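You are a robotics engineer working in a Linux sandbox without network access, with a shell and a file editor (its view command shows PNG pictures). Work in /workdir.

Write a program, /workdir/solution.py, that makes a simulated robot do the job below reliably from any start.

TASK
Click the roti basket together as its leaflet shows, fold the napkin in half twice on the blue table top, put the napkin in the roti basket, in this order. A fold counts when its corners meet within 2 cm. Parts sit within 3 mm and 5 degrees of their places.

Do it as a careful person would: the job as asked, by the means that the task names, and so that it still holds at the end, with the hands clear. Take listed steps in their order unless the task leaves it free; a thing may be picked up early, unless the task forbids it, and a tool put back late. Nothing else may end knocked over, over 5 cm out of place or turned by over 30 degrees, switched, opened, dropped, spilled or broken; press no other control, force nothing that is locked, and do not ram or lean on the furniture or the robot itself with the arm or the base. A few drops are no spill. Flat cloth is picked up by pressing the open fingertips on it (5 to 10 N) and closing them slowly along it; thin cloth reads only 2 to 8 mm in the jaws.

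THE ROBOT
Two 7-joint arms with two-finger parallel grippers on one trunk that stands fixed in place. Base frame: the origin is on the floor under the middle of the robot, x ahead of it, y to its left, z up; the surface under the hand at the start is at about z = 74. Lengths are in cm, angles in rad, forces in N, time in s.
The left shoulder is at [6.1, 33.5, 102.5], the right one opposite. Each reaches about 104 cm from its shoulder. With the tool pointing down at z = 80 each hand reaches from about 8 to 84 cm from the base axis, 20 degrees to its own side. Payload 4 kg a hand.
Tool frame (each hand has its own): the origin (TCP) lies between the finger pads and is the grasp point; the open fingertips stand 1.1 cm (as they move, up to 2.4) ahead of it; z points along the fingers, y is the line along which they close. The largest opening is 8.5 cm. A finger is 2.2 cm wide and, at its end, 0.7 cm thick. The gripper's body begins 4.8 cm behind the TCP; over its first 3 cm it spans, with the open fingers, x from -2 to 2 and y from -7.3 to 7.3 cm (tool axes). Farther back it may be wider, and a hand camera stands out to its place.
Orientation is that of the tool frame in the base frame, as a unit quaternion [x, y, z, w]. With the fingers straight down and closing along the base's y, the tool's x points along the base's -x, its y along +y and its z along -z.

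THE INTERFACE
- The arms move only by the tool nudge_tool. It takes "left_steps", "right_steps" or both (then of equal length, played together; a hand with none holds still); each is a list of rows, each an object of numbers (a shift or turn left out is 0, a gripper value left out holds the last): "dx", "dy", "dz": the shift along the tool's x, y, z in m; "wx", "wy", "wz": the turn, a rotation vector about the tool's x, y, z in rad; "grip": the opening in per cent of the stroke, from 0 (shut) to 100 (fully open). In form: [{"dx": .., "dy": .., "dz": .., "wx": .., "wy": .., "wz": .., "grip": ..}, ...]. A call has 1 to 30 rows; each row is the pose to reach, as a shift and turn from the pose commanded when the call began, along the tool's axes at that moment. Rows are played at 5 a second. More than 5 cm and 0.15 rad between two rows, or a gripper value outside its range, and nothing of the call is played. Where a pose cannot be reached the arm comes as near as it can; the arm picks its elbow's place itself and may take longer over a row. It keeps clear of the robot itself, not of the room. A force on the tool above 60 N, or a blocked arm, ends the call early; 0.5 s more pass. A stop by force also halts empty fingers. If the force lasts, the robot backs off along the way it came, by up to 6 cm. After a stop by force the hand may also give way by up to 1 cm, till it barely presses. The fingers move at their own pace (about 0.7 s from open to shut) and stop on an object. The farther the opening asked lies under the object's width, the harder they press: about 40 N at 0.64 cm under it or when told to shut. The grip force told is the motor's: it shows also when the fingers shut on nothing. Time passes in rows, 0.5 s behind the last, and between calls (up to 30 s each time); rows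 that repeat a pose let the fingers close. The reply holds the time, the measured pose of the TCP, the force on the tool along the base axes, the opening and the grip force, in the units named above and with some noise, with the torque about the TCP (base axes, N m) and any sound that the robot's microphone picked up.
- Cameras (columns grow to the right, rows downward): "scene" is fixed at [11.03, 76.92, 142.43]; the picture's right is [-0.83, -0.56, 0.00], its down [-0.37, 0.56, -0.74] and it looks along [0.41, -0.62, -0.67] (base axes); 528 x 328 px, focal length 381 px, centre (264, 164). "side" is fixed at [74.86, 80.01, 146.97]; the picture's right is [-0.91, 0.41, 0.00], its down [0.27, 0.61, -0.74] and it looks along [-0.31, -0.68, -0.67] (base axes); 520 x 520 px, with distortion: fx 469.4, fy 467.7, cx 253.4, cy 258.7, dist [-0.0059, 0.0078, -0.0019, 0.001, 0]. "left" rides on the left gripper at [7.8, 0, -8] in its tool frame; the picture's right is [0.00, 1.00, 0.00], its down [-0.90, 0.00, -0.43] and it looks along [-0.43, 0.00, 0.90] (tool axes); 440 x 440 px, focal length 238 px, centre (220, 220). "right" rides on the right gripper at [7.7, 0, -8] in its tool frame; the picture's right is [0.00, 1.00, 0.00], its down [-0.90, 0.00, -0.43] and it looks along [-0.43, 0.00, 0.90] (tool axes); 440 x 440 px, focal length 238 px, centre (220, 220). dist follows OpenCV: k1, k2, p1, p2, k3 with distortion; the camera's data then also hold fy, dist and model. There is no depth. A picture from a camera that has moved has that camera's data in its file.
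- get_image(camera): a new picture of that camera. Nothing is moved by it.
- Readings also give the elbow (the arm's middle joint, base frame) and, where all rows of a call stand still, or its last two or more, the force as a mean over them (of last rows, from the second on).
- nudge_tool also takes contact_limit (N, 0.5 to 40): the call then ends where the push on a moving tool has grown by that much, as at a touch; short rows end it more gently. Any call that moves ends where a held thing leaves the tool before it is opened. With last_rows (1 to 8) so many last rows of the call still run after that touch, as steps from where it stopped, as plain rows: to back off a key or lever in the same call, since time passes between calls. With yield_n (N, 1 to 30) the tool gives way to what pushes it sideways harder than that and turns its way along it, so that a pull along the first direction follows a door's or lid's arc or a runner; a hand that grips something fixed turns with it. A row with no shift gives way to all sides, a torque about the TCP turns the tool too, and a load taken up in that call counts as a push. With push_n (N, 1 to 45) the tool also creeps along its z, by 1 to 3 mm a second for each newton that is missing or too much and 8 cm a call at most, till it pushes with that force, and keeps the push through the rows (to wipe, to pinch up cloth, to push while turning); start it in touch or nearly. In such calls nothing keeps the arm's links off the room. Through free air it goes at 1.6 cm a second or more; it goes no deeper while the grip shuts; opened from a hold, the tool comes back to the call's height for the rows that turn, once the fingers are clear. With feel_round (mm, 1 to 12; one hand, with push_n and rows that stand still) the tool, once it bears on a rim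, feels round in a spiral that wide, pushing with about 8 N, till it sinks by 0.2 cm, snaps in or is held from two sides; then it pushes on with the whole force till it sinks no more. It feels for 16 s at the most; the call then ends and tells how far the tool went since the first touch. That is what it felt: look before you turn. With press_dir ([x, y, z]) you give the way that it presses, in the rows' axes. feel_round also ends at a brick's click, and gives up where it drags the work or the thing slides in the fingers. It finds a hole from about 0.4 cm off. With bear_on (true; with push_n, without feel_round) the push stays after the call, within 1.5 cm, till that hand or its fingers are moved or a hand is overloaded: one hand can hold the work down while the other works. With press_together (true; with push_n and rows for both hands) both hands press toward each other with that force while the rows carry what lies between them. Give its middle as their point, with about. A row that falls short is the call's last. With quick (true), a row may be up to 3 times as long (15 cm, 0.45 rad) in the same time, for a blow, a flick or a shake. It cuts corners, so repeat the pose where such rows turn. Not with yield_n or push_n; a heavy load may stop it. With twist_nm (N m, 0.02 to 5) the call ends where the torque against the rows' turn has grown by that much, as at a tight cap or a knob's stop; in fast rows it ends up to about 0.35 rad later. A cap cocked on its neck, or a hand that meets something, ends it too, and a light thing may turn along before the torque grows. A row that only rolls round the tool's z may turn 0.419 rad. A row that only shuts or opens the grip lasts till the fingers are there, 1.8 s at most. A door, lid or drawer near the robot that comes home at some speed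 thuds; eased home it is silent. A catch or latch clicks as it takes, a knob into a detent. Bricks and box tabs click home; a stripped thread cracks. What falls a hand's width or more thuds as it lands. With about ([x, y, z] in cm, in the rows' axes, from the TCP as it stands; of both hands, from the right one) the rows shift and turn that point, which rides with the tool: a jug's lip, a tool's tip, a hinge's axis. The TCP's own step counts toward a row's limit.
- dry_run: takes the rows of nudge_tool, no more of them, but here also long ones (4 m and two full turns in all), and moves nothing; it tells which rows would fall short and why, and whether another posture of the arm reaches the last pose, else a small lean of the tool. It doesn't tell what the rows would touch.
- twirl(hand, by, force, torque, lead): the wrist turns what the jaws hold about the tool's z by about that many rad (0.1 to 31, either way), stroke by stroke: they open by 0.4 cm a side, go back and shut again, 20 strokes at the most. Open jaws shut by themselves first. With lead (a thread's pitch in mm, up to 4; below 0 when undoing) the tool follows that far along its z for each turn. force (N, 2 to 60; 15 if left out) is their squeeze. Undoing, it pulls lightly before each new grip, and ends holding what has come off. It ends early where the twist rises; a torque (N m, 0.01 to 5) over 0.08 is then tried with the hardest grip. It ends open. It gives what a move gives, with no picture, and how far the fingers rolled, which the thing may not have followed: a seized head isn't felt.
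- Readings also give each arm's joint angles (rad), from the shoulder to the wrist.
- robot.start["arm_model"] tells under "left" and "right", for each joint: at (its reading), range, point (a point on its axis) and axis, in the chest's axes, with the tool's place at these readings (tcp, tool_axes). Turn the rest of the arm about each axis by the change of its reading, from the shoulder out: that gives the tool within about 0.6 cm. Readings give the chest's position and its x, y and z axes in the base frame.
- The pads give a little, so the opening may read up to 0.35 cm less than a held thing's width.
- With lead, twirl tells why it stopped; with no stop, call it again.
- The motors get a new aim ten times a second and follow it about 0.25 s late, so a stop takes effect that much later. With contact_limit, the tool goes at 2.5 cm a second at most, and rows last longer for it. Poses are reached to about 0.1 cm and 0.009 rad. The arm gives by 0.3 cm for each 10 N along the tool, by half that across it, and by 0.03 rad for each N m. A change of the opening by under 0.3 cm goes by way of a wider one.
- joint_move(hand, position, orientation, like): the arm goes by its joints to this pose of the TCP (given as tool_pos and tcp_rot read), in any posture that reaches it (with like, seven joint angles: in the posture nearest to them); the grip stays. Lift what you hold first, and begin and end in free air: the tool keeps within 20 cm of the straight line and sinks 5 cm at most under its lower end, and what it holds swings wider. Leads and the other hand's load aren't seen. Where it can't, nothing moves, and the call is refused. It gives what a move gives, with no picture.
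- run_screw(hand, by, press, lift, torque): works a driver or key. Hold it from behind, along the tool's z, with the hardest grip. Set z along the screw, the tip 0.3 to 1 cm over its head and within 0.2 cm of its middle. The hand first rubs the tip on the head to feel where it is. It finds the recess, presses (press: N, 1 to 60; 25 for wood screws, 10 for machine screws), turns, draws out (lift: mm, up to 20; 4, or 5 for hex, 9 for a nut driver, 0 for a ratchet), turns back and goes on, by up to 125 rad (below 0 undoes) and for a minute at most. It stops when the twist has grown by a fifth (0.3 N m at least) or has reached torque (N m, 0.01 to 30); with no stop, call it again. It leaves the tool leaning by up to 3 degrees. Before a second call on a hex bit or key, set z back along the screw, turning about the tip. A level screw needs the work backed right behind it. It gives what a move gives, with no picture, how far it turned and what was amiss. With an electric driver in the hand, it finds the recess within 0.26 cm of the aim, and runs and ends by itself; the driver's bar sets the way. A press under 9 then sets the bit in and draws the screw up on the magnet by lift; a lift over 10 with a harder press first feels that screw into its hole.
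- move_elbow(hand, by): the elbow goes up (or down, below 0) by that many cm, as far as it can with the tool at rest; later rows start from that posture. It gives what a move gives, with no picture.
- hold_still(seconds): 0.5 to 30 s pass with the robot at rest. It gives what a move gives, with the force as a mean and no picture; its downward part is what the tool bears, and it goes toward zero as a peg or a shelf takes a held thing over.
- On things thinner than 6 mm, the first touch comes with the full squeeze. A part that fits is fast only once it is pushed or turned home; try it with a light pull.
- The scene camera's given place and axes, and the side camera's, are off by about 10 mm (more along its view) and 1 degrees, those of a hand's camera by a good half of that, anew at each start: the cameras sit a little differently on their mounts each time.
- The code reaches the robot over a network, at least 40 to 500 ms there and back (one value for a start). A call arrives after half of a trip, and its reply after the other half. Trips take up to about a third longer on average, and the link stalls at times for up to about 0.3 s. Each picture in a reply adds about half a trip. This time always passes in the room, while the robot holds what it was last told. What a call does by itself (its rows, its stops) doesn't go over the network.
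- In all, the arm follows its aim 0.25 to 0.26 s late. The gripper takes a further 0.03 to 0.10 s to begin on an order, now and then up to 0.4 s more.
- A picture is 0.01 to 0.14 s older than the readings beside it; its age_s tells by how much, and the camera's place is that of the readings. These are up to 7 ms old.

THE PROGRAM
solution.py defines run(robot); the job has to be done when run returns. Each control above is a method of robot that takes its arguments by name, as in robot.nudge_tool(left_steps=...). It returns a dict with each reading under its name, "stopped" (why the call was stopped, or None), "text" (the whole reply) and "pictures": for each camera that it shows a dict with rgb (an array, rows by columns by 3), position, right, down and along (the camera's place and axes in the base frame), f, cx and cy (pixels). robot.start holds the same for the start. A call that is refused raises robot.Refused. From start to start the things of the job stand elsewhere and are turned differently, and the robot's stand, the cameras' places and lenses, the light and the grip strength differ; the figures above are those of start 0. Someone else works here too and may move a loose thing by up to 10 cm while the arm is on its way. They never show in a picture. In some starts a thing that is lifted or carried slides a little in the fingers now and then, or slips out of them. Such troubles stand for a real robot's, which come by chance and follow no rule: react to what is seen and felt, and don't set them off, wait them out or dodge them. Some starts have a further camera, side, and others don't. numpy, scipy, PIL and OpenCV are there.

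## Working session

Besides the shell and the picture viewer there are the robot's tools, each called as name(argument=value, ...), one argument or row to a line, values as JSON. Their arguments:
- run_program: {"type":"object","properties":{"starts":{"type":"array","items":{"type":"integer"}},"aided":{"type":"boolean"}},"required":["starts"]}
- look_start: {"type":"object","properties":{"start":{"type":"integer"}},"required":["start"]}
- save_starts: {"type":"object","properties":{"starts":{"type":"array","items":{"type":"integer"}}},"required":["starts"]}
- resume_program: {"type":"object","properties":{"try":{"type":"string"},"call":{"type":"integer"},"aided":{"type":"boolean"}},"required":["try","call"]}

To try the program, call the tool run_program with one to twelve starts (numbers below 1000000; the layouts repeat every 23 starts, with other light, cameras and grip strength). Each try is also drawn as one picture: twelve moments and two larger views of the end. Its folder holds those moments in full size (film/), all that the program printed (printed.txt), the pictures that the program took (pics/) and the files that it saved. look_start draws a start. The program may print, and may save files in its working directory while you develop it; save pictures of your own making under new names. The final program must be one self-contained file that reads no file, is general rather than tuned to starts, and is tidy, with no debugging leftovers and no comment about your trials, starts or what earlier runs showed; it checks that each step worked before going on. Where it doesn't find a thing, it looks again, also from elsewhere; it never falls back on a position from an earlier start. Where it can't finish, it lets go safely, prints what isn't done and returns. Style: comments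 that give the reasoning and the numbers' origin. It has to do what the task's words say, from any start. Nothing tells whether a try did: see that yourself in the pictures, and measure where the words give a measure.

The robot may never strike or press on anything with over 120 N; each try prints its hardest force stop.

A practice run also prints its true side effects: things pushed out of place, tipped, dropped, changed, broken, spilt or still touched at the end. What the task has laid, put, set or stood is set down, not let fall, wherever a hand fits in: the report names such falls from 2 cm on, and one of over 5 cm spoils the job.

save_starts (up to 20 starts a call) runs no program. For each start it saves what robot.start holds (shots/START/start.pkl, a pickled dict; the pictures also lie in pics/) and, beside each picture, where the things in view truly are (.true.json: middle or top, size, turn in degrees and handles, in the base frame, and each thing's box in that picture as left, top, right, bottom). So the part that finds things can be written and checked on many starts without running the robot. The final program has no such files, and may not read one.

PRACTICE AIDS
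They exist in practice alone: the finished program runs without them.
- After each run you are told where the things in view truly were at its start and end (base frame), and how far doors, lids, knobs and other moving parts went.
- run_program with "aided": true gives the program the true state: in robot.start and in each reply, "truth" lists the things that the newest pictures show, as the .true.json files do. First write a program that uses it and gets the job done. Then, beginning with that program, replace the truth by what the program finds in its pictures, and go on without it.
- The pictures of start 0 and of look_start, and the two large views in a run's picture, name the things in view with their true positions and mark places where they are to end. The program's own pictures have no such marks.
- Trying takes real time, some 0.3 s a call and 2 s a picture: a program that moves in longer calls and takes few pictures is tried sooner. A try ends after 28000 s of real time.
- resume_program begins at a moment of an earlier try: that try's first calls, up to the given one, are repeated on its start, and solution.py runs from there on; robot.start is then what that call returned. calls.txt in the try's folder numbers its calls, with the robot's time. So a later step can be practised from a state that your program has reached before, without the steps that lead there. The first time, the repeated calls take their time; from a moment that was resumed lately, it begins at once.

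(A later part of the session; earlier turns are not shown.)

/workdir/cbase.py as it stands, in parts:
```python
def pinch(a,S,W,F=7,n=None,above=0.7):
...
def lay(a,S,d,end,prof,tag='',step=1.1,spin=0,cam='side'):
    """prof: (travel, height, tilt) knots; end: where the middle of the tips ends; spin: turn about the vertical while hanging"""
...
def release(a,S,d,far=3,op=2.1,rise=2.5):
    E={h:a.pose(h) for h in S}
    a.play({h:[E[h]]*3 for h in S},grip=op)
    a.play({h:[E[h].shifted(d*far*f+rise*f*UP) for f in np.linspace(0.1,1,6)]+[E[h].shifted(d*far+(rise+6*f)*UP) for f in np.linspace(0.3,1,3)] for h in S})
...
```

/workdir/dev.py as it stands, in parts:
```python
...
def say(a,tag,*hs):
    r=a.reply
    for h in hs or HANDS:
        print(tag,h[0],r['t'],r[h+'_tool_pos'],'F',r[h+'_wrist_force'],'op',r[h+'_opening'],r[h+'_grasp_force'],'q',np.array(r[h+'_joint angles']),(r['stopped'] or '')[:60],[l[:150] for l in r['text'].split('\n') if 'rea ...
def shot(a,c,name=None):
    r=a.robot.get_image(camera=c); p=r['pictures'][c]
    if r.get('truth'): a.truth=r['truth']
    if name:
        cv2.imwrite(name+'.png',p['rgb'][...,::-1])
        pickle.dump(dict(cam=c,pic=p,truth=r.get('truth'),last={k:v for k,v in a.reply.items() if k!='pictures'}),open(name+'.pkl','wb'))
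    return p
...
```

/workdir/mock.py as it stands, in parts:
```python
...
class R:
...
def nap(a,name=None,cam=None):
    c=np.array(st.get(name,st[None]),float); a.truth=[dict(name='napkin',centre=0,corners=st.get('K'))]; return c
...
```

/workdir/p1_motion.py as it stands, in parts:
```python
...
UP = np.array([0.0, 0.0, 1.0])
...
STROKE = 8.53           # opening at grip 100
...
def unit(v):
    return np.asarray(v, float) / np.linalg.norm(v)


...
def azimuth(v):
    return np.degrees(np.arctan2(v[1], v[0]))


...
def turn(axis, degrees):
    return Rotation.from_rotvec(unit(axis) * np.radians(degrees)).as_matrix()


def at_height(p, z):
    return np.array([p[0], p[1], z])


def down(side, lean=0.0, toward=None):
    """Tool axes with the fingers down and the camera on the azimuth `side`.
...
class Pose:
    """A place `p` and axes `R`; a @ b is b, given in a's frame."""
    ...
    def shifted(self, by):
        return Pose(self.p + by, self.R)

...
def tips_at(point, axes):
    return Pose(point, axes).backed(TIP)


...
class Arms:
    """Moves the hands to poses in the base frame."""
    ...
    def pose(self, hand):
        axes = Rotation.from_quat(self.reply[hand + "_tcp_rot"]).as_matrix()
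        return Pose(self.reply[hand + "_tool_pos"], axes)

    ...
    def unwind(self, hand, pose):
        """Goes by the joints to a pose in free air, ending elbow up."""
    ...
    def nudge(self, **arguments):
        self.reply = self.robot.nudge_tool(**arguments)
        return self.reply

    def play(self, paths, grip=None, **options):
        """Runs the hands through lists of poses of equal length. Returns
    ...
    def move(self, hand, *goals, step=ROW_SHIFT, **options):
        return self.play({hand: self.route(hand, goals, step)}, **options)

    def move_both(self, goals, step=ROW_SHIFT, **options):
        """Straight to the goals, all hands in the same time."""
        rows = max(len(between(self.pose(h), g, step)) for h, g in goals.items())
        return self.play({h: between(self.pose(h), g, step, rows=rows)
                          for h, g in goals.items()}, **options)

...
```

```bash
cd /workdir && cat c5.py; grep -h RES runs/021_*/log.txt | sort | awk '{printf "%s | ", $0; if (NR%2==0) print ""}' | sed 's/RES//g'
```

```text
# bite, outside, pin, inset, final opening, force
SETS=[(2.0,0.6,1,1.3,0,8),(3.0,0.6,1,1.3,0,8),(4.2,0.6,1,1.3,0,8),(4.2,0.6,0,1.3,0,8),(4.2,-0.3,1,1.3,0,8),(4.2,-0.3,0,1.3,0,8),
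      (4.2,0.6,1,2.5,0,8),(5.2,0.6,1,1.3,0,8),(3.0,3.0,0,1.3,0,8),(4.2,0.6,1,1.3,0.3,8),(4.2,0.6,1,1.3,0,14),(2.0,2.0,0,1.3,0,8)]
def main(robot,k):
    a=Arms(robot); c=fold1(a)
    a.move_both({h:a.pose(h).shifted(3*UP) for h in HANDS})
    a.move_both({h:Pose(a.pose(h).p+[8,0,0],down(0,-7)) for h in HANDS})
    for rep in range(7):
        P={};S={};I={};out={}
        for j,h in enumerate(HANDS):
            I[h]=(k+5*rep+6*j)%12; b,o,pin,ins,fin,F=P[h]=SETS[I[h]]
            lo,hi=(c[0],c[3]) if j==0 else (c[1],c[2])
            out[h]=u=np.array([0,1-2*j,0.]); e=at_height((lo+hi)/2,74.2)
            S[h]=tips_at(e+u*(o-b)/2-[ins,0,0],down(0,-7))
        W={h:P[h][0]+P[h][1] for h in HANDS}; G=lambda w:100*w/STROKE
        a.nudge(**{h+'_steps':[{'grip':G(W[h])}] for h in HANDS})
        a.move_both({h:S[h].shifted(0.7*UP) for h in HANDS},step=2); a.move_both({h:S[h].shifted(0.7*UP) for h in HANDS})
        F=max(P[h][5] for h in HANDS) if rep%2 else min(P[h][5] for h in HANDS)
        a.nudge(**{h+'_steps':[{}]*7 for h in HANDS},push_n=F)
        R={}
        for h in HANDS:
            b,o,pin,ins,fin,_=P[h]; n=int((W[h]-fin)/0.34); ws=list(np.linspace(W[h],fin,n+1)); ws+=[fin]*(21-len(ws))
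            sg=out[h]@a.pose(h).R[:,1]
            R[h+'_steps']=[{'grip':G(w),'dy':-sg*pin*(W[h]-w2)/200} for w,w2 in zip([W[h]]+ws[:-1],ws)]
        a.nudge(**R,push_n=F); ops={h:a.opening(h) for h in HANDS}; E={h:a.pose(h) for h in HANDS}
        c1=nap(a,f'p{rep}','left')
        a.move_both({h:E[h].shifted(7*UP-1.5*out[h]-[1.5,0,0]) for h in HANDS},step=1.2); c2=nap(a,f'u{rep}','left')
        a.move_both({h:E[h].shifted(0.5*UP+0.3*out[h]+[0.2,0,0]) for h in HANDS},step=1.2)
        E={h:a.pose(h) for h in HANDS}; R={}
        for h in HANDS:
            sg=out[h]@E[h].R[:,1]; R[h+'_steps']=[{'grip':G(w),'dy':sg*w/200} for w in np.linspace(1,W[h]+1,7)]
        a.nudge(**R); a.move_both({h:a.pose(h).shifted(5*UP) for h in HANDS},step=2)
        c3=nap(a,f'd{rep}','left')
        for j,h in enumerate(HANDS):
            lo,hi=((0,3),(1,2))[j]; n=np.linalg.norm
            print('RES',I[h],F,k,rep,h[0],ops[h],*np.round([n(c[lo]-c[hi]),c1[lo,2]-74,c1[hi,2]-74,c2[lo,2]-74,c2[hi,2]-74,n(c2[lo]-c2[hi]),n(c3[lo]-c3[hi]),n(c3[hi]-c[hi])],1))
        c=c3
 0 8 0 0 l 0.18 0.6 0.0 0.4 0.1 7.0 8.0 1.1 1.1 |  0 8 0 6 r 0.79 1.3 0.3 1.0 0.8 7.3 7.1 1.5 1.2 | 
 0 8 1 1 r 0.2 2.1 0.0 0.0 0.1 6.6 7.5 1.4 0.6 |  0 8 10 4 r 0.49 1.6 1.6 1.3 8.2 7.7 1.8 1.5 0.6 | 
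 0 8 11 5 l 0.43 3.1 0.3 0.8 6.8 7.3 4.0 3.6 0.9 |  0 8 2 2 l 0.3 0.8 0.5 0.2 7.1 6.7 0.6 0.2 0.9 | 
 0 8 3 3 r 0.46 1.3 0.4 1.7 6.7 8.2 1.6 2.4 0.8 |  0 8 4 4 l 0.39 0.5 0.6 0.0 7.0 6.4 0.6 0.3 0.3 | 
 0 8 5 5 r 0.21 1.1 0.1 0.0 0.1 5.1 6.3 4.7 2.5 |  0 8 6 0 r 0.16 0.5 0.0 1.1 0.1 7.6 8.2 0.9 0.9 | 
 0 8 6 6 l 0.3 1.4 0.0 0.0 0.2 4.9 5.8 1.8 0.1 |  0 8 7 1 l 0.26 0.6 0.1 0.1 6.5 6.5 0.7 1.3 0.4 | 
 0 8 8 2 r 0.2 1.0 0.0 0.3 0.1 6.8 7.5 1.1 0.7 |  0 8 9 3 l 0.32 0.3 0.2 0.7 6.8 7.4 0.6 0.5 0.6 | 
 1 8 0 5 l 0.49 2.9 1.1 2.2 7.7 8.8 2.5 2.3 0.5 |  1 8 1 0 l 0.74 3.3 0.1 0.1 0.1 4.9 6.3 3.3 0.7 | 
 1 8 1 6 r 0.26 2.6 0.1 0.1 0.1 6.6 6.9 2.4 0.8 |  1 8 10 3 l 0.32 0.9 0.1 1.3 6.7 7.9 1.4 0.8 1.4 | 
 1 8 11 4 r 0.24 1.2 0.5 1.1 7.1 7.7 0.7 0.7 1.2 |  1 8 2 1 r 0.21 1.2 0.0 0.1 0.1 6.6 7.4 2.4 2.0 | 
 1 8 3 2 l 0.3 0.4 0.1 0.8 6.7 7.3 0.7 1.0 0.8 |  1 8 4 3 r 0.17 1.9 0.1 1.5 0.7 7.9 8.1 1.7 0.3 | 
 1 8 5 4 l 0.32 0.6 0.1 0.2 6.5 6.7 0.4 0.3 1.2 |  1 8 6 5 r 0.22 1.5 0.6 1.2 0.3 7.7 9.2 3.3 1.7 | 
 1 8 7 0 r 0.18 0.6 0.0 0.9 0.7 7.3 7.3 1.4 2.2 |  1 8 7 6 l 0.73 3.2 0.1 0.8 6.7 7.0 3.4 3.4 1.3 | 
 1 8 8 1 l 0.0 6.9 0.1 0.1 0.1 0.1 6.6 6.6 0.4 |  1 8 9 2 r 0.21 1.0 0.0 0.7 0.1 7.2 8.2 1.2 0.7 | 
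 10 14 1 3 r 0.27 1.9 0.1 0.5 0.1 6.5 7.4 1.9 1.5 |  10 14 11 1 r 0.21 0.4 0.2 0.6 6.5 6.8 0.7 0.9 2.0 | 
 10 14 3 5 r 0.8 2.7 1.4 0.3 7.6 6.4 2.6 2.0 1.2 |  10 14 5 1 l 0.35 0.7 0.7 0.5 6.8 6.6 0.5 1.6 1.0 | 
 10 14 7 3 l 0.33 3.0 1.0 0.0 7.1 5.4 2.1 2.1 1.8 |  10 14 9 5 l 0.4 3.1 0.1 1.5 6.1 7.5 3.2 3.2 3.0 | 
 10 8 0 2 l 0.59 3.5 0.1 2.1 6.3 8.8 4.1 3.6 1.0 |  10 8 10 0 l 0.47 0.6 1.0 0.4 7.5 6.9 0.6 0.5 1.4 | 
 10 8 10 6 r 0.21 1.3 0.1 0.1 0.9 6.6 6.7 2.2 2.7 |  10 8 2 4 l 1.08 1.0 0.1 0.6 0.1 7.0 9.3 3.8 1.6 | 
 10 8 4 0 r 0.26 0.4 0.1 1.3 0.1 7.7 9.2 2.0 2.8 |  10 8 4 6 l 0.28 6.7 0.8 0.0 4.3 6.4 2.5 5.6 1.0 | 
 10 8 6 2 r 0.36 0.9 0.0 1.3 5.3 7.7 2.6 1.2 0.9 |  10 8 8 4 r 0.25 2.1 0.1 1.4 0.1 7.7 8.7 2.5 2.2 | 
 11 8 0 1 r 0.19 2.4 0.1 1.4 0.1 7.8 8.8 0.7 2.0 |  11 8 1 2 l 0.78 4.0 0.1 0.5 0.1 0.2 4.7 5.1 1.1 | 
 11 8 10 5 l 0.3 0.9 0.0 0.2 6.6 6.7 1.1 0.8 1.7 |  11 8 11 0 l 0.0 0.6 0.0 0.1 0.1 0.2 0.8 0.9 0.9 | 
 11 8 11 6 r 0.22 1.9 0.1 0.2 5.3 6.6 2.1 0.9 1.0 |  11 8 2 3 r 0.39 2.0 0.0 0.6 0.1 6.8 7.1 1.4 1.4 | 
 11 8 3 4 l 1.02 1.0 0.1 0.1 7.1 6.7 0.6 1.4 1.9 |  11 8 4 5 r 0.23 1.8 0.1 1.4 0.7 7.9 7.7 2.0 1.0 | 
 11 8 5 0 r 0.02 0.4 0.0 0.0 0.1 0.3 0.5 0.5 1.4 |  11 8 5 6 l 0.33 0.2 0.4 0.0 6.9 5.7 1.4 1.1 0.6 | 
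 11 8 6 1 l 0.38 0.8 0.1 0.2 1.3 1.5 0.2 0.4 2.1 |  11 8 7 2 r 0.32 1.8 0.0 2.2 6.3 8.6 2.4 1.4 1.1 | 
 11 8 8 3 l 3.19 5.9 0.1 0.1 0.1 0.1 6.0 6.0 0.1 |  11 8 9 4 r 0.38 1.5 0.1 0.8 6.5 7.1 1.5 1.4 1.9 | 
 2 8 0 4 r 0.42 1.3 1.8 3.0 8.3 9.5 1.3 1.2 2.7 |  2 8 1 5 l 0.21 6.5 0.1 3.9 0.1 10.3 13.0 7.2 0.8 | 
 2 8 10 2 r 0.35 0.9 1.2 1.5 7.7 7.9 1.2 1.2 2.1 |  2 8 11 3 l 0.34 2.2 1.3 1.3 7.7 7.8 2.4 2.8 2.9 | 
 2 8 2 0 l 0.4 0.8 0.0 0.2 6.6 6.9 0.3 0.5 2.8 |  2 8 2 6 r 0.45 2.5 0.0 0.1 5.5 6.5 2.4 2.3 1.2 | 
 2 8 3 1 r 0.24 1.9 0.0 1.6 0.6 8.1 8.4 1.7 1.9 |  2 8 4 2 l 1.0 1.0 1.4 0.7 7.8 7.1 0.7 0.9 2.9 | 
 2 8 5 3 r 0.36 2.4 0.0 0.1 6.4 6.7 1.8 2.0 2.2 |  2 8 6 4 l 0.34 1.5 0.1 0.1 6.6 6.7 1.0 2.1 2.4 | 
 2 8 7 5 r 0.34 1.5 1.0 1.6 7.4 8.0 1.5 2.0 1.2 |  2 8 8 0 r 0.19 2.8 0.0 0.0 0.1 5.7 6.0 1.2 3.7 | 
 2 8 8 6 l 0.23 9.1 0.1 2.9 0.1 9.3 11.8 8.6 0.5 |  2 8 9 1 l 0.42 0.7 0.3 0.5 6.7 6.9 0.6 0.2 2.3 | 
 3 8 0 3 l 0.35 3.6 0.0 2.1 6.3 8.7 4.1 3.2 1.2 |  3 8 1 4 r 0.23 1.9 0.0 0.6 0.1 6.9 7.3 2.4 1.1 | 
 3 8 10 1 l 0.28 0.5 2.2 1.5 8.7 8.0 0.7 0.6 1.3 |  3 8 11 2 r 0.26 0.9 0.8 1.0 7.4 7.5 1.1 0.9 0.6 | 
 3 8 2 5 l 0.97 3.8 0.0 0.1 6.1 6.6 0.9 1.9 1.8 |  3 8 3 0 l 0.34 0.6 0.1 0.2 3.5 3.6 0.5 0.7 0.5 | 
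 3 8 3 6 r 0.85 2.0 1.8 0.0 8.2 6.3 2.4 1.8 0.3 |  3 8 4 1 r 0.4 2.0 0.7 1.8 7.1 8.2 1.1 1.3 2.0 | 
 3 8 5 2 l 0.34 1.6 0.8 0.3 7.3 6.8 0.5 0.5 0.4 |  3 8 6 3 r 0.4 1.2 0.0 1.6 5.7 8.0 2.3 1.4 0.5 | 
 3 8 7 4 l 0.83 2.1 0.8 0.0 1.0 5.8 6.0 2.8 1.7 |  3 8 8 5 r 0.27 2.5 0.0 1.1 0.1 7.5 8.0 1.3 2.3 | 
 3 8 9 0 r 0.2 0.5 0.0 1.1 0.1 7.6 8.2 0.9 0.6 |  3 8 9 6 l 0.64 3.2 0.2 1.6 6.6 8.0 3.2 3.8 1.1 | 
 4 14 1 3 l 0.17 5.1 0.1 1.6 0.1 7.8 9.5 5.1 0.6 |  4 14 11 1 l 0.23 0.9 0.1 1.7 1.5 8.0 8.1 1.2 1.4 | 
 4 14 3 5 l 0.83 1.4 0.7 0.1 6.5 4.6 2.6 3.9 0.7 |  4 14 5 1 r 0.2 0.5 0.0 0.0 0.1 6.1 7.0 1.0 1.9 | 
 4 14 7 3 r 0.19 1.4 0.0 0.1 5.5 6.1 1.2 0.9 2.6 |  4 14 9 5 r 0.34 1.4 0.1 0.0 6.1 5.5 1.8 1.5 1.9 | 
 4 8 0 2 r 0.84 0.7 0.0 0.9 0.1 7.2 8.8 1.2 1.0 |  4 8 10 0 r 0.13 0.5 0.1 0.0 0.8 6.7 7.2 1.1 2.5 | 
 4 8 10 6 l 0.88 0.8 0.1 0.0 6.8 6.4 0.5 1.0 2.3 |  4 8 2 4 r 0.36 1.4 0.1 0.1 5.5 6.4 1.9 2.1 0.7 | 
 4 8 4 0 l 0.24 0.6 0.0 0.1 6.7 6.8 0.4 0.8 2.5 |  4 8 4 6 r 0.3 2.0 0.0 1.8 5.3 8.3 3.2 1.3 0.9 | 
 4 8 6 2 l 0.84 0.4 0.0 0.1 5.3 5.7 1.7 1.8 0.9 |  4 8 8 4 l 0.14 6.0 0.1 1.7 0.1 8.3 9.5 7.3 0.8 | 
 5 8 0 1 l 0.14 1.1 0.1 0.7 0.1 7.2 9.1 3.5 2.4 |  5 8 1 2 r 0.94 1.4 0.1 0.1 0.1 1.0 2.0 1.9 1.2 | 
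 5 8 10 5 r 0.86 1.5 0.1 0.0 0.6 6.3 5.8 1.3 1.4 |  5 8 11 0 r 0.15 0.5 0.0 0.0 0.1 0.8 1.5 0.4 0.6 | 
 5 8 11 6 l 0.5 3.6 0.2 1.2 6.6 7.6 3.5 3.6 0.7 |  5 8 2 3 l 0.9 0.2 0.0 0.0 0.1 6.0 6.7 1.0 1.2 | 
 5 8 3 4 r 0.99 2.4 0.1 0.1 0.7 5.7 7.1 2.7 1.8 |  5 8 4 5 l 0.22 0.3 0.1 0.0 0.1 4.6 6.8 6.7 3.2 | 
 5 8 5 0 l 0.24 0.5 0.0 0.1 0.7 0.9 0.4 0.7 0.9 |  5 8 5 6 r 0.25 4.7 0.1 0.0 0.1 4.6 6.8 2.9 4.2 | 
 5 8 6 1 r 0.03 0.9 0.0 0.0 0.1 0.5 0.9 0.9 2.1 |  5 8 7 2 l 0.3 1.3 0.7 0.0 7.3 5.5 2.2 3.0 0.6 | 
 5 8 8 3 r 3.04 1.1 0.0 0.9 0.1 1.0 2.1 2.1 1.0 |  5 8 9 4 l 0.25 0.5 0.1 0.0 0.1 5.8 7.1 3.1 1.0 | 
 6 8 0 0 r 0.23 0.4 0.5 2.1 7.0 8.6 1.6 2.4 2.5 |  6 8 0 6 l 0.23 2.3 0.1 3.0 6.3 9.4 3.4 2.8 0.7 | 
 6 8 1 1 l 0.97 3.3 0.0 1.8 0.8 8.9 8.7 4.0 1.0 |  6 8 10 4 l 0.43 0.8 0.1 1.5 6.7 8.1 1.9 0.9 1.2 | 
 6 8 11 5 r 0.27 0.7 1.4 1.8 7.9 8.2 1.0 1.9 0.3 |  6 8 2 2 r 0.6 2.4 0.0 1.1 5.4 7.6 2.5 2.0 1.2 | 
 6 8 3 3 l 0.36 1.0 0.0 0.9 6.4 7.4 1.1 1.0 1.7 |  6 8 4 4 r 0.45 1.7 0.8 2.3 7.3 9.0 2.2 1.8 0.4 | 
 6 8 5 5 l 0.34 0.3 1.2 2.0 7.5 8.3 1.0 0.2 2.5 |  6 8 6 0 l 0.64 0.6 0.0 0.1 6.4 6.6 0.6 0.8 1.4 | 
 6 8 6 6 r 0.25 3.3 0.0 0.9 5.4 7.3 3.0 2.8 1.9 |  6 8 7 1 r 0.33 1.4 1.2 1.5 7.8 8.0 1.5 1.8 1.0 | 
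 6 8 8 2 l 0.16 6.6 0.1 1.5 0.1 8.8 9.9 5.9 0.9 |  6 8 9 3 r 0.65 1.2 0.2 1.9 6.9 8.1 1.3 1.5 0.3 | 
 7 8 0 5 r 1.0 1.2 1.2 1.5 7.8 8.0 1.3 1.3 2.1 |  7 8 1 0 r 0.16 2.0 0.0 0.0 0.7 6.5 7.1 2.1 5.1 | 
 7 8 1 6 l 0.22 7.2 0.1 0.7 0.1 7.1 10.2 6.6 1.7 |  7 8 10 3 r 0.33 1.2 1.4 1.6 7.8 8.0 1.7 1.6 2.3 | 
 7 8 11 4 l 0.47 2.8 0.6 1.2 7.2 7.8 3.0 3.1 2.0 |  7 8 2 1 l 0.36 0.5 0.1 1.2 6.8 7.9 1.1 0.8 2.2 | 
 7 8 3 2 r 0.38 1.7 1.0 2.4 7.6 9.0 1.4 1.3 1.8 |  7 8 4 3 l 0.38 0.9 0.9 0.3 7.5 6.8 0.7 0.5 2.9 | 
 7 8 5 4 r 0.28 2.0 0.9 1.7 7.3 8.1 2.1 1.1 3.5 |  7 8 6 5 l 0.38 2.1 0.2 0.4 6.8 7.0 1.0 1.4 3.9 | 
 7 8 7 0 l 0.87 0.6 0.1 0.7 6.6 7.4 1.1 0.6 1.6 |  7 8 7 6 r 0.3 2.0 1.2 1.6 7.7 8.0 1.6 2.3 2.0 | 
 7 8 8 1 r 0.21 1.2 0.0 0.2 0.1 0.8 1.1 1.0 5.2 |  7 8 9 2 l 0.45 0.2 0.2 1.0 6.8 7.6 0.8 0.3 3.6 | 
 8 8 0 4 l 0.56 3.2 0.0 1.6 5.6 8.1 2.9 2.9 2.5 |  8 8 1 5 r 0.36 2.4 0.0 0.3 0.1 6.7 6.8 2.6 0.6 | 
 8 8 10 2 l 0.85 0.6 1.2 0.5 7.6 6.9 0.7 0.9 2.0 |  8 8 11 3 r 0.26 0.9 0.8 1.4 7.2 7.8 0.7 1.2 1.4 | 
 8 8 2 0 r 0.36 1.3 0.1 0.0 0.1 6.5 6.7 1.2 0.6 |  8 8 2 6 l 0.95 1.9 0.0 0.8 0.1 7.5 7.4 1.2 1.8 | 
 8 8 3 1 l 0.35 0.7 0.1 0.4 6.6 6.9 0.5 0.4 1.7 |  8 8 4 2 r 0.28 1.3 0.1 1.2 0.4 7.6 8.0 1.9 1.8 | 
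 8 8 5 3 l 0.31 0.5 0.1 0.1 6.7 6.7 0.5 0.6 1.7 |  8 8 6 4 r 0.68 1.4 0.1 1.4 4.9 7.9 3.1 1.5 2.3 | 
 8 8 7 5 l 0.27 2.8 0.0 0.0 6.7 6.3 2.1 3.2 1.2 |  8 8 8 0 l 0.14 6.2 0.1 0.4 0.1 6.7 8.3 6.9 1.2 | 
 8 8 8 6 r 0.54 1.3 0.0 0.1 0.1 6.8 7.0 1.8 1.5 |  8 8 9 1 r 0.19 0.9 0.0 0.9 0.1 7.4 7.9 1.0 1.5 | 
 9 8 0 3 r 0.4 1.2 0.4 1.1 7.0 7.9 0.9 1.3 1.7 |  9 8 1 4 l 0.23 5.1 0.1 4.2 0.1 10.7 13.2 6.5 1.4 | 
 9 8 10 1 r 0.33 1.1 0.8 1.1 7.2 7.5 0.9 0.9 1.8 |  9 8 11 2 l 0.24 1.2 0.6 1.8 7.2 8.5 1.9 2.2 0.9 | 
 9 8 2 5 r 0.72 2.1 0.1 0.4 5.4 6.8 2.6 2.5 1.2 |  9 8 3 0 r 0.28 0.5 0.1 0.1 0.1 0.8 1.8 1.9 3.9 | 
 9 8 3 6 l 0.52 3.9 1.0 0.1 7.7 5.3 3.0 3.3 1.6 |  9 8 4 1 l 0.91 0.8 0.9 0.7 7.6 7.1 0.5 1.0 2.5 | 
 9 8 5 2 r 0.26 1.0 0.1 0.1 5.7 6.5 2.0 2.4 3.2 |  9 8 6 3 l 0.3 1.8 0.3 0.1 6.9 6.8 1.2 1.5 3.2 | 
 9 8 7 4 r 0.42 0.9 0.6 1.1 7.1 7.5 1.5 1.5 1.9 |  9 8 8 5 l 0.6 7.3 0.1 2.2 0.1 9.9 12.0 9.1 1.1 | 
 9 8 9 0 l 0.47 0.6 0.1 0.2 6.6 6.8 0.6 0.7 1.9 |  9 8 9 6 r 0.5 1.5 0.1 0.1 6.4 6.5 1.7 1.8 1.8 | 
```

```bash
cd /workdir && cat mont.py; ls runs/022_start5; python mont.py v/a.png 4 0.8 runs/022_start74/pin2.png runs/022_start74/laid2.png runs/022_start74/f2a.png runs/022_start74/f2c.png runs/022_start97/pin2.png runs/022_start97/laid2.png runs/022_start97/f2a.png runs/022_start97/f2c.png
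```

```text
import sys, cv2, numpy as np
def montage(files, out, cols, scale=1.0):
    ims=[cv2.imread(f) if isinstance(f,str) else f for f in files]
    ims=[i for i in ims if i is not None]
    if scale!=1: ims=[cv2.resize(i,None,fx=scale,fy=scale,interpolation=cv2.INTER_CUBIC) for i in ims]
    h=max(i.shape[0] for i in ims); w=max(i.shape[1] for i in ims)
    rows=(len(ims)+cols-1)//cols
    M=np.zeros((rows*h,cols*w,3),np.uint8)
    for k,i in enumerate(ims):
        M[k//cols*h:k//cols*h+i.shape[0],k%cols*w:k%cols*w+i.shape[1]]=i
    cv2.imwrite(out,M)
if __name__=='__main__':
    montage(sys.argv[4:],sys.argv[1],int(sys.argv[2]),float(sys.argv[3]))
calls.txt
f1.pkl
f1.png
f2a.pkl
f2a.png
f2b.pkl
f2b.png
f2c.pkl
f2c.png
f3.pkl
f3.png
film
film.png
hang3.pkl
hang3.png
laid2.pkl
laid2.png
laid3.pkl
laid3.png
laid3drag.pkl
laid3drag.png
log.txt
pics
pin2.pkl
pin2.png
pin3.pkl
pin3.png
printed.txt
solution.py
```

View /workdir/v/a.png

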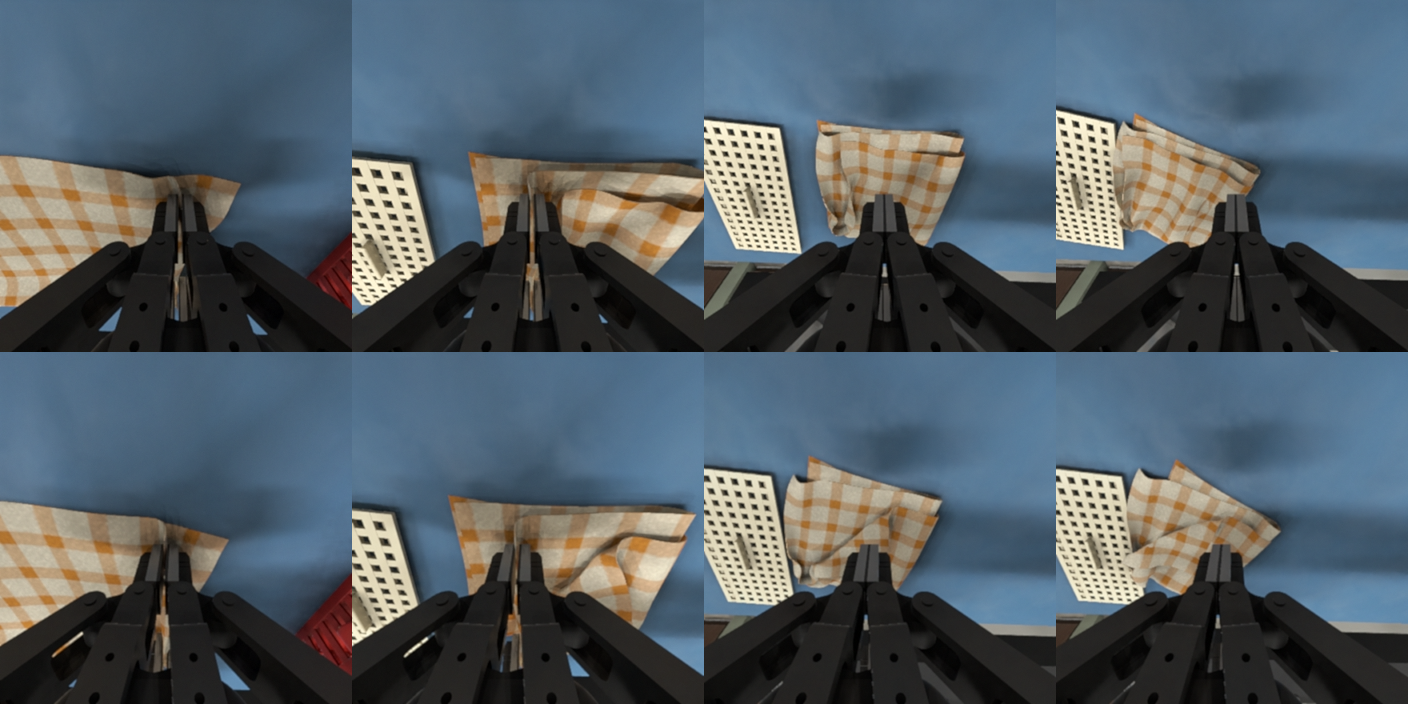

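```bash
cd /workdir
cat > c7.py <<'E'
def crease_pinch(a,E,out,b,o,lean,F=7,pin=1):
    W=b+o; u=np.cross(out,UP)
    S={h:tips_at(at_height(E[h],74.3)+out*(o-b)/2,down(azimuth(u)+(0 if h=='left' else 180),-lean[h])) for h in E}
    a.move_both({h:S[h].shifted(7*UP) for h in S},grip=W)
    T={h:S[h].shifted(1.2*UP) for h in S}; a.move_both(T,step=2); a.move_both(T)
    a.nudge(**{h+'_steps':[{}]*8 for h in S},push_n=F)
    ws=list(np.linspace(W,0,int(W/0.34)+1))+[0]*4
    a.nudge(**{h+'_steps':[{'grip':100*w/STROKE,'dy':-pin*(out@S[h].R[:,1])*(W-w2)/200} for w,w2 in zip([W]+ws[:-1],ws)] for h in S},push_n=F)
    say(a,'pinched',*S)
    return {h:tips_at(at_height(E[h],74.0)-out*(b*pin+(1-pin)*(b-o)/2),S[h].R) for h in S}
def main(robot,k):
    a=Arms(robot); H=(5,9)[k%2]; dx=(-0.7,0,0.7)[k//2%3]; b=(3,4.3)[k//6]; print('variant',k,'H',H,'dx',dx,'b',b)
    a.unwind('left',Pose([48,24,92],down(60))); a.unwind('right',Pose([48,-12,92],down(-60)))
    A,B,C,D=nap(a)
    ml,mr=(A+D)/2,(B+C)/2; u=unit(at_height(ml-mr,0)); yaw=azimuth(u); d=np.cross(UP,u)
    S={'left':tips_at(ml-3*u,down(yaw)),'right':tips_at(mr+3*u,down(yaw+180))}
    a.move_both({h:S[h].shifted(5*UP) for h in S},grip=4.4)
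    pinch(a,S,4.4,n=12)
    O=np.array([41,3,74.]); lay(a,S,d,O,[(0,17,0),(21,0.6,0)]); release(a,['left'],d)
    a.move('left',Pose([40,42,95],down(60))); nap(a,'f1')
    P=a.pose('right'); r=np.linalg.norm((P.p-O)[:2])
    def at(t):
        s=np.sin(np.radians(t)); z=0.7+H*s**0.7+0.9*t/180
        rad=np.sqrt((r-0.3*s)**2-(z-1)**2*s)
        return tips_at(O+turn(UP,t)@(-u)*rad+z*UP-d*dx*t/180,turn(UP,t)@P.R)
    a.play({'right':[at(t) for t in np.linspace(0,90,14)[1:]]}); nap(a,'mid')
    a.play({'right':[at(t) for t in np.linspace(90,179.99,14)[1:]]}); nap(a,'over')
    release(a,['right'],d); a.move('right',Pose(O+[-2,0,20],down(0)),Pose(O+[0,-5,16],down(-90)))
    nap(a,'f2'); a.move('left',Pose(O+[0,20,16],down(90))); shot(a,'left','f2l'); shot(a,'right','f2r')
    lean={'left':2,'right':12}
    for n in 'ab':
        e=O+d*0.5
        S=crease_pinch(a,{'left':e+12.5*u,'right':e+2.2*u},d,b,1.0,lean); nap(a,'pin'+n)
        lay(a,S,d,O-d*(b-2),[(0,16,0),(18,1.0,0)],tag=n); release(a,S,d,op=2.6); nap(a,'f3'+n); shot(a,'left','f3l'+n)
E
cat p1_motion.py dev.py cbase.py c7.py > solution.py
python mock.py 5 7 "{None:[[36.2,22.2,74],[37.6,-8,74],[68,-7.3,74],[66.6,23,74]]}"
```

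```text
variant 7 H 9 dx -0.7 b 4.3
```

```bash
cd /workdir && sed -i 's/lay(a,S,d,O-d\*(b-2),/lay(a,S,d,O+7.35*u-d*0.7,/' c7.py && cat p1_motion.py dev.py cbase.py c7.py > solution.py
python mock.py 5 7 "{None:[[36.2,22.2,74],[37.6,-8,74],[68,-7.3,74],[66.6,23,74]]}"
```

```text
variant 7 H 9 dx -0.7 b 4.3
```

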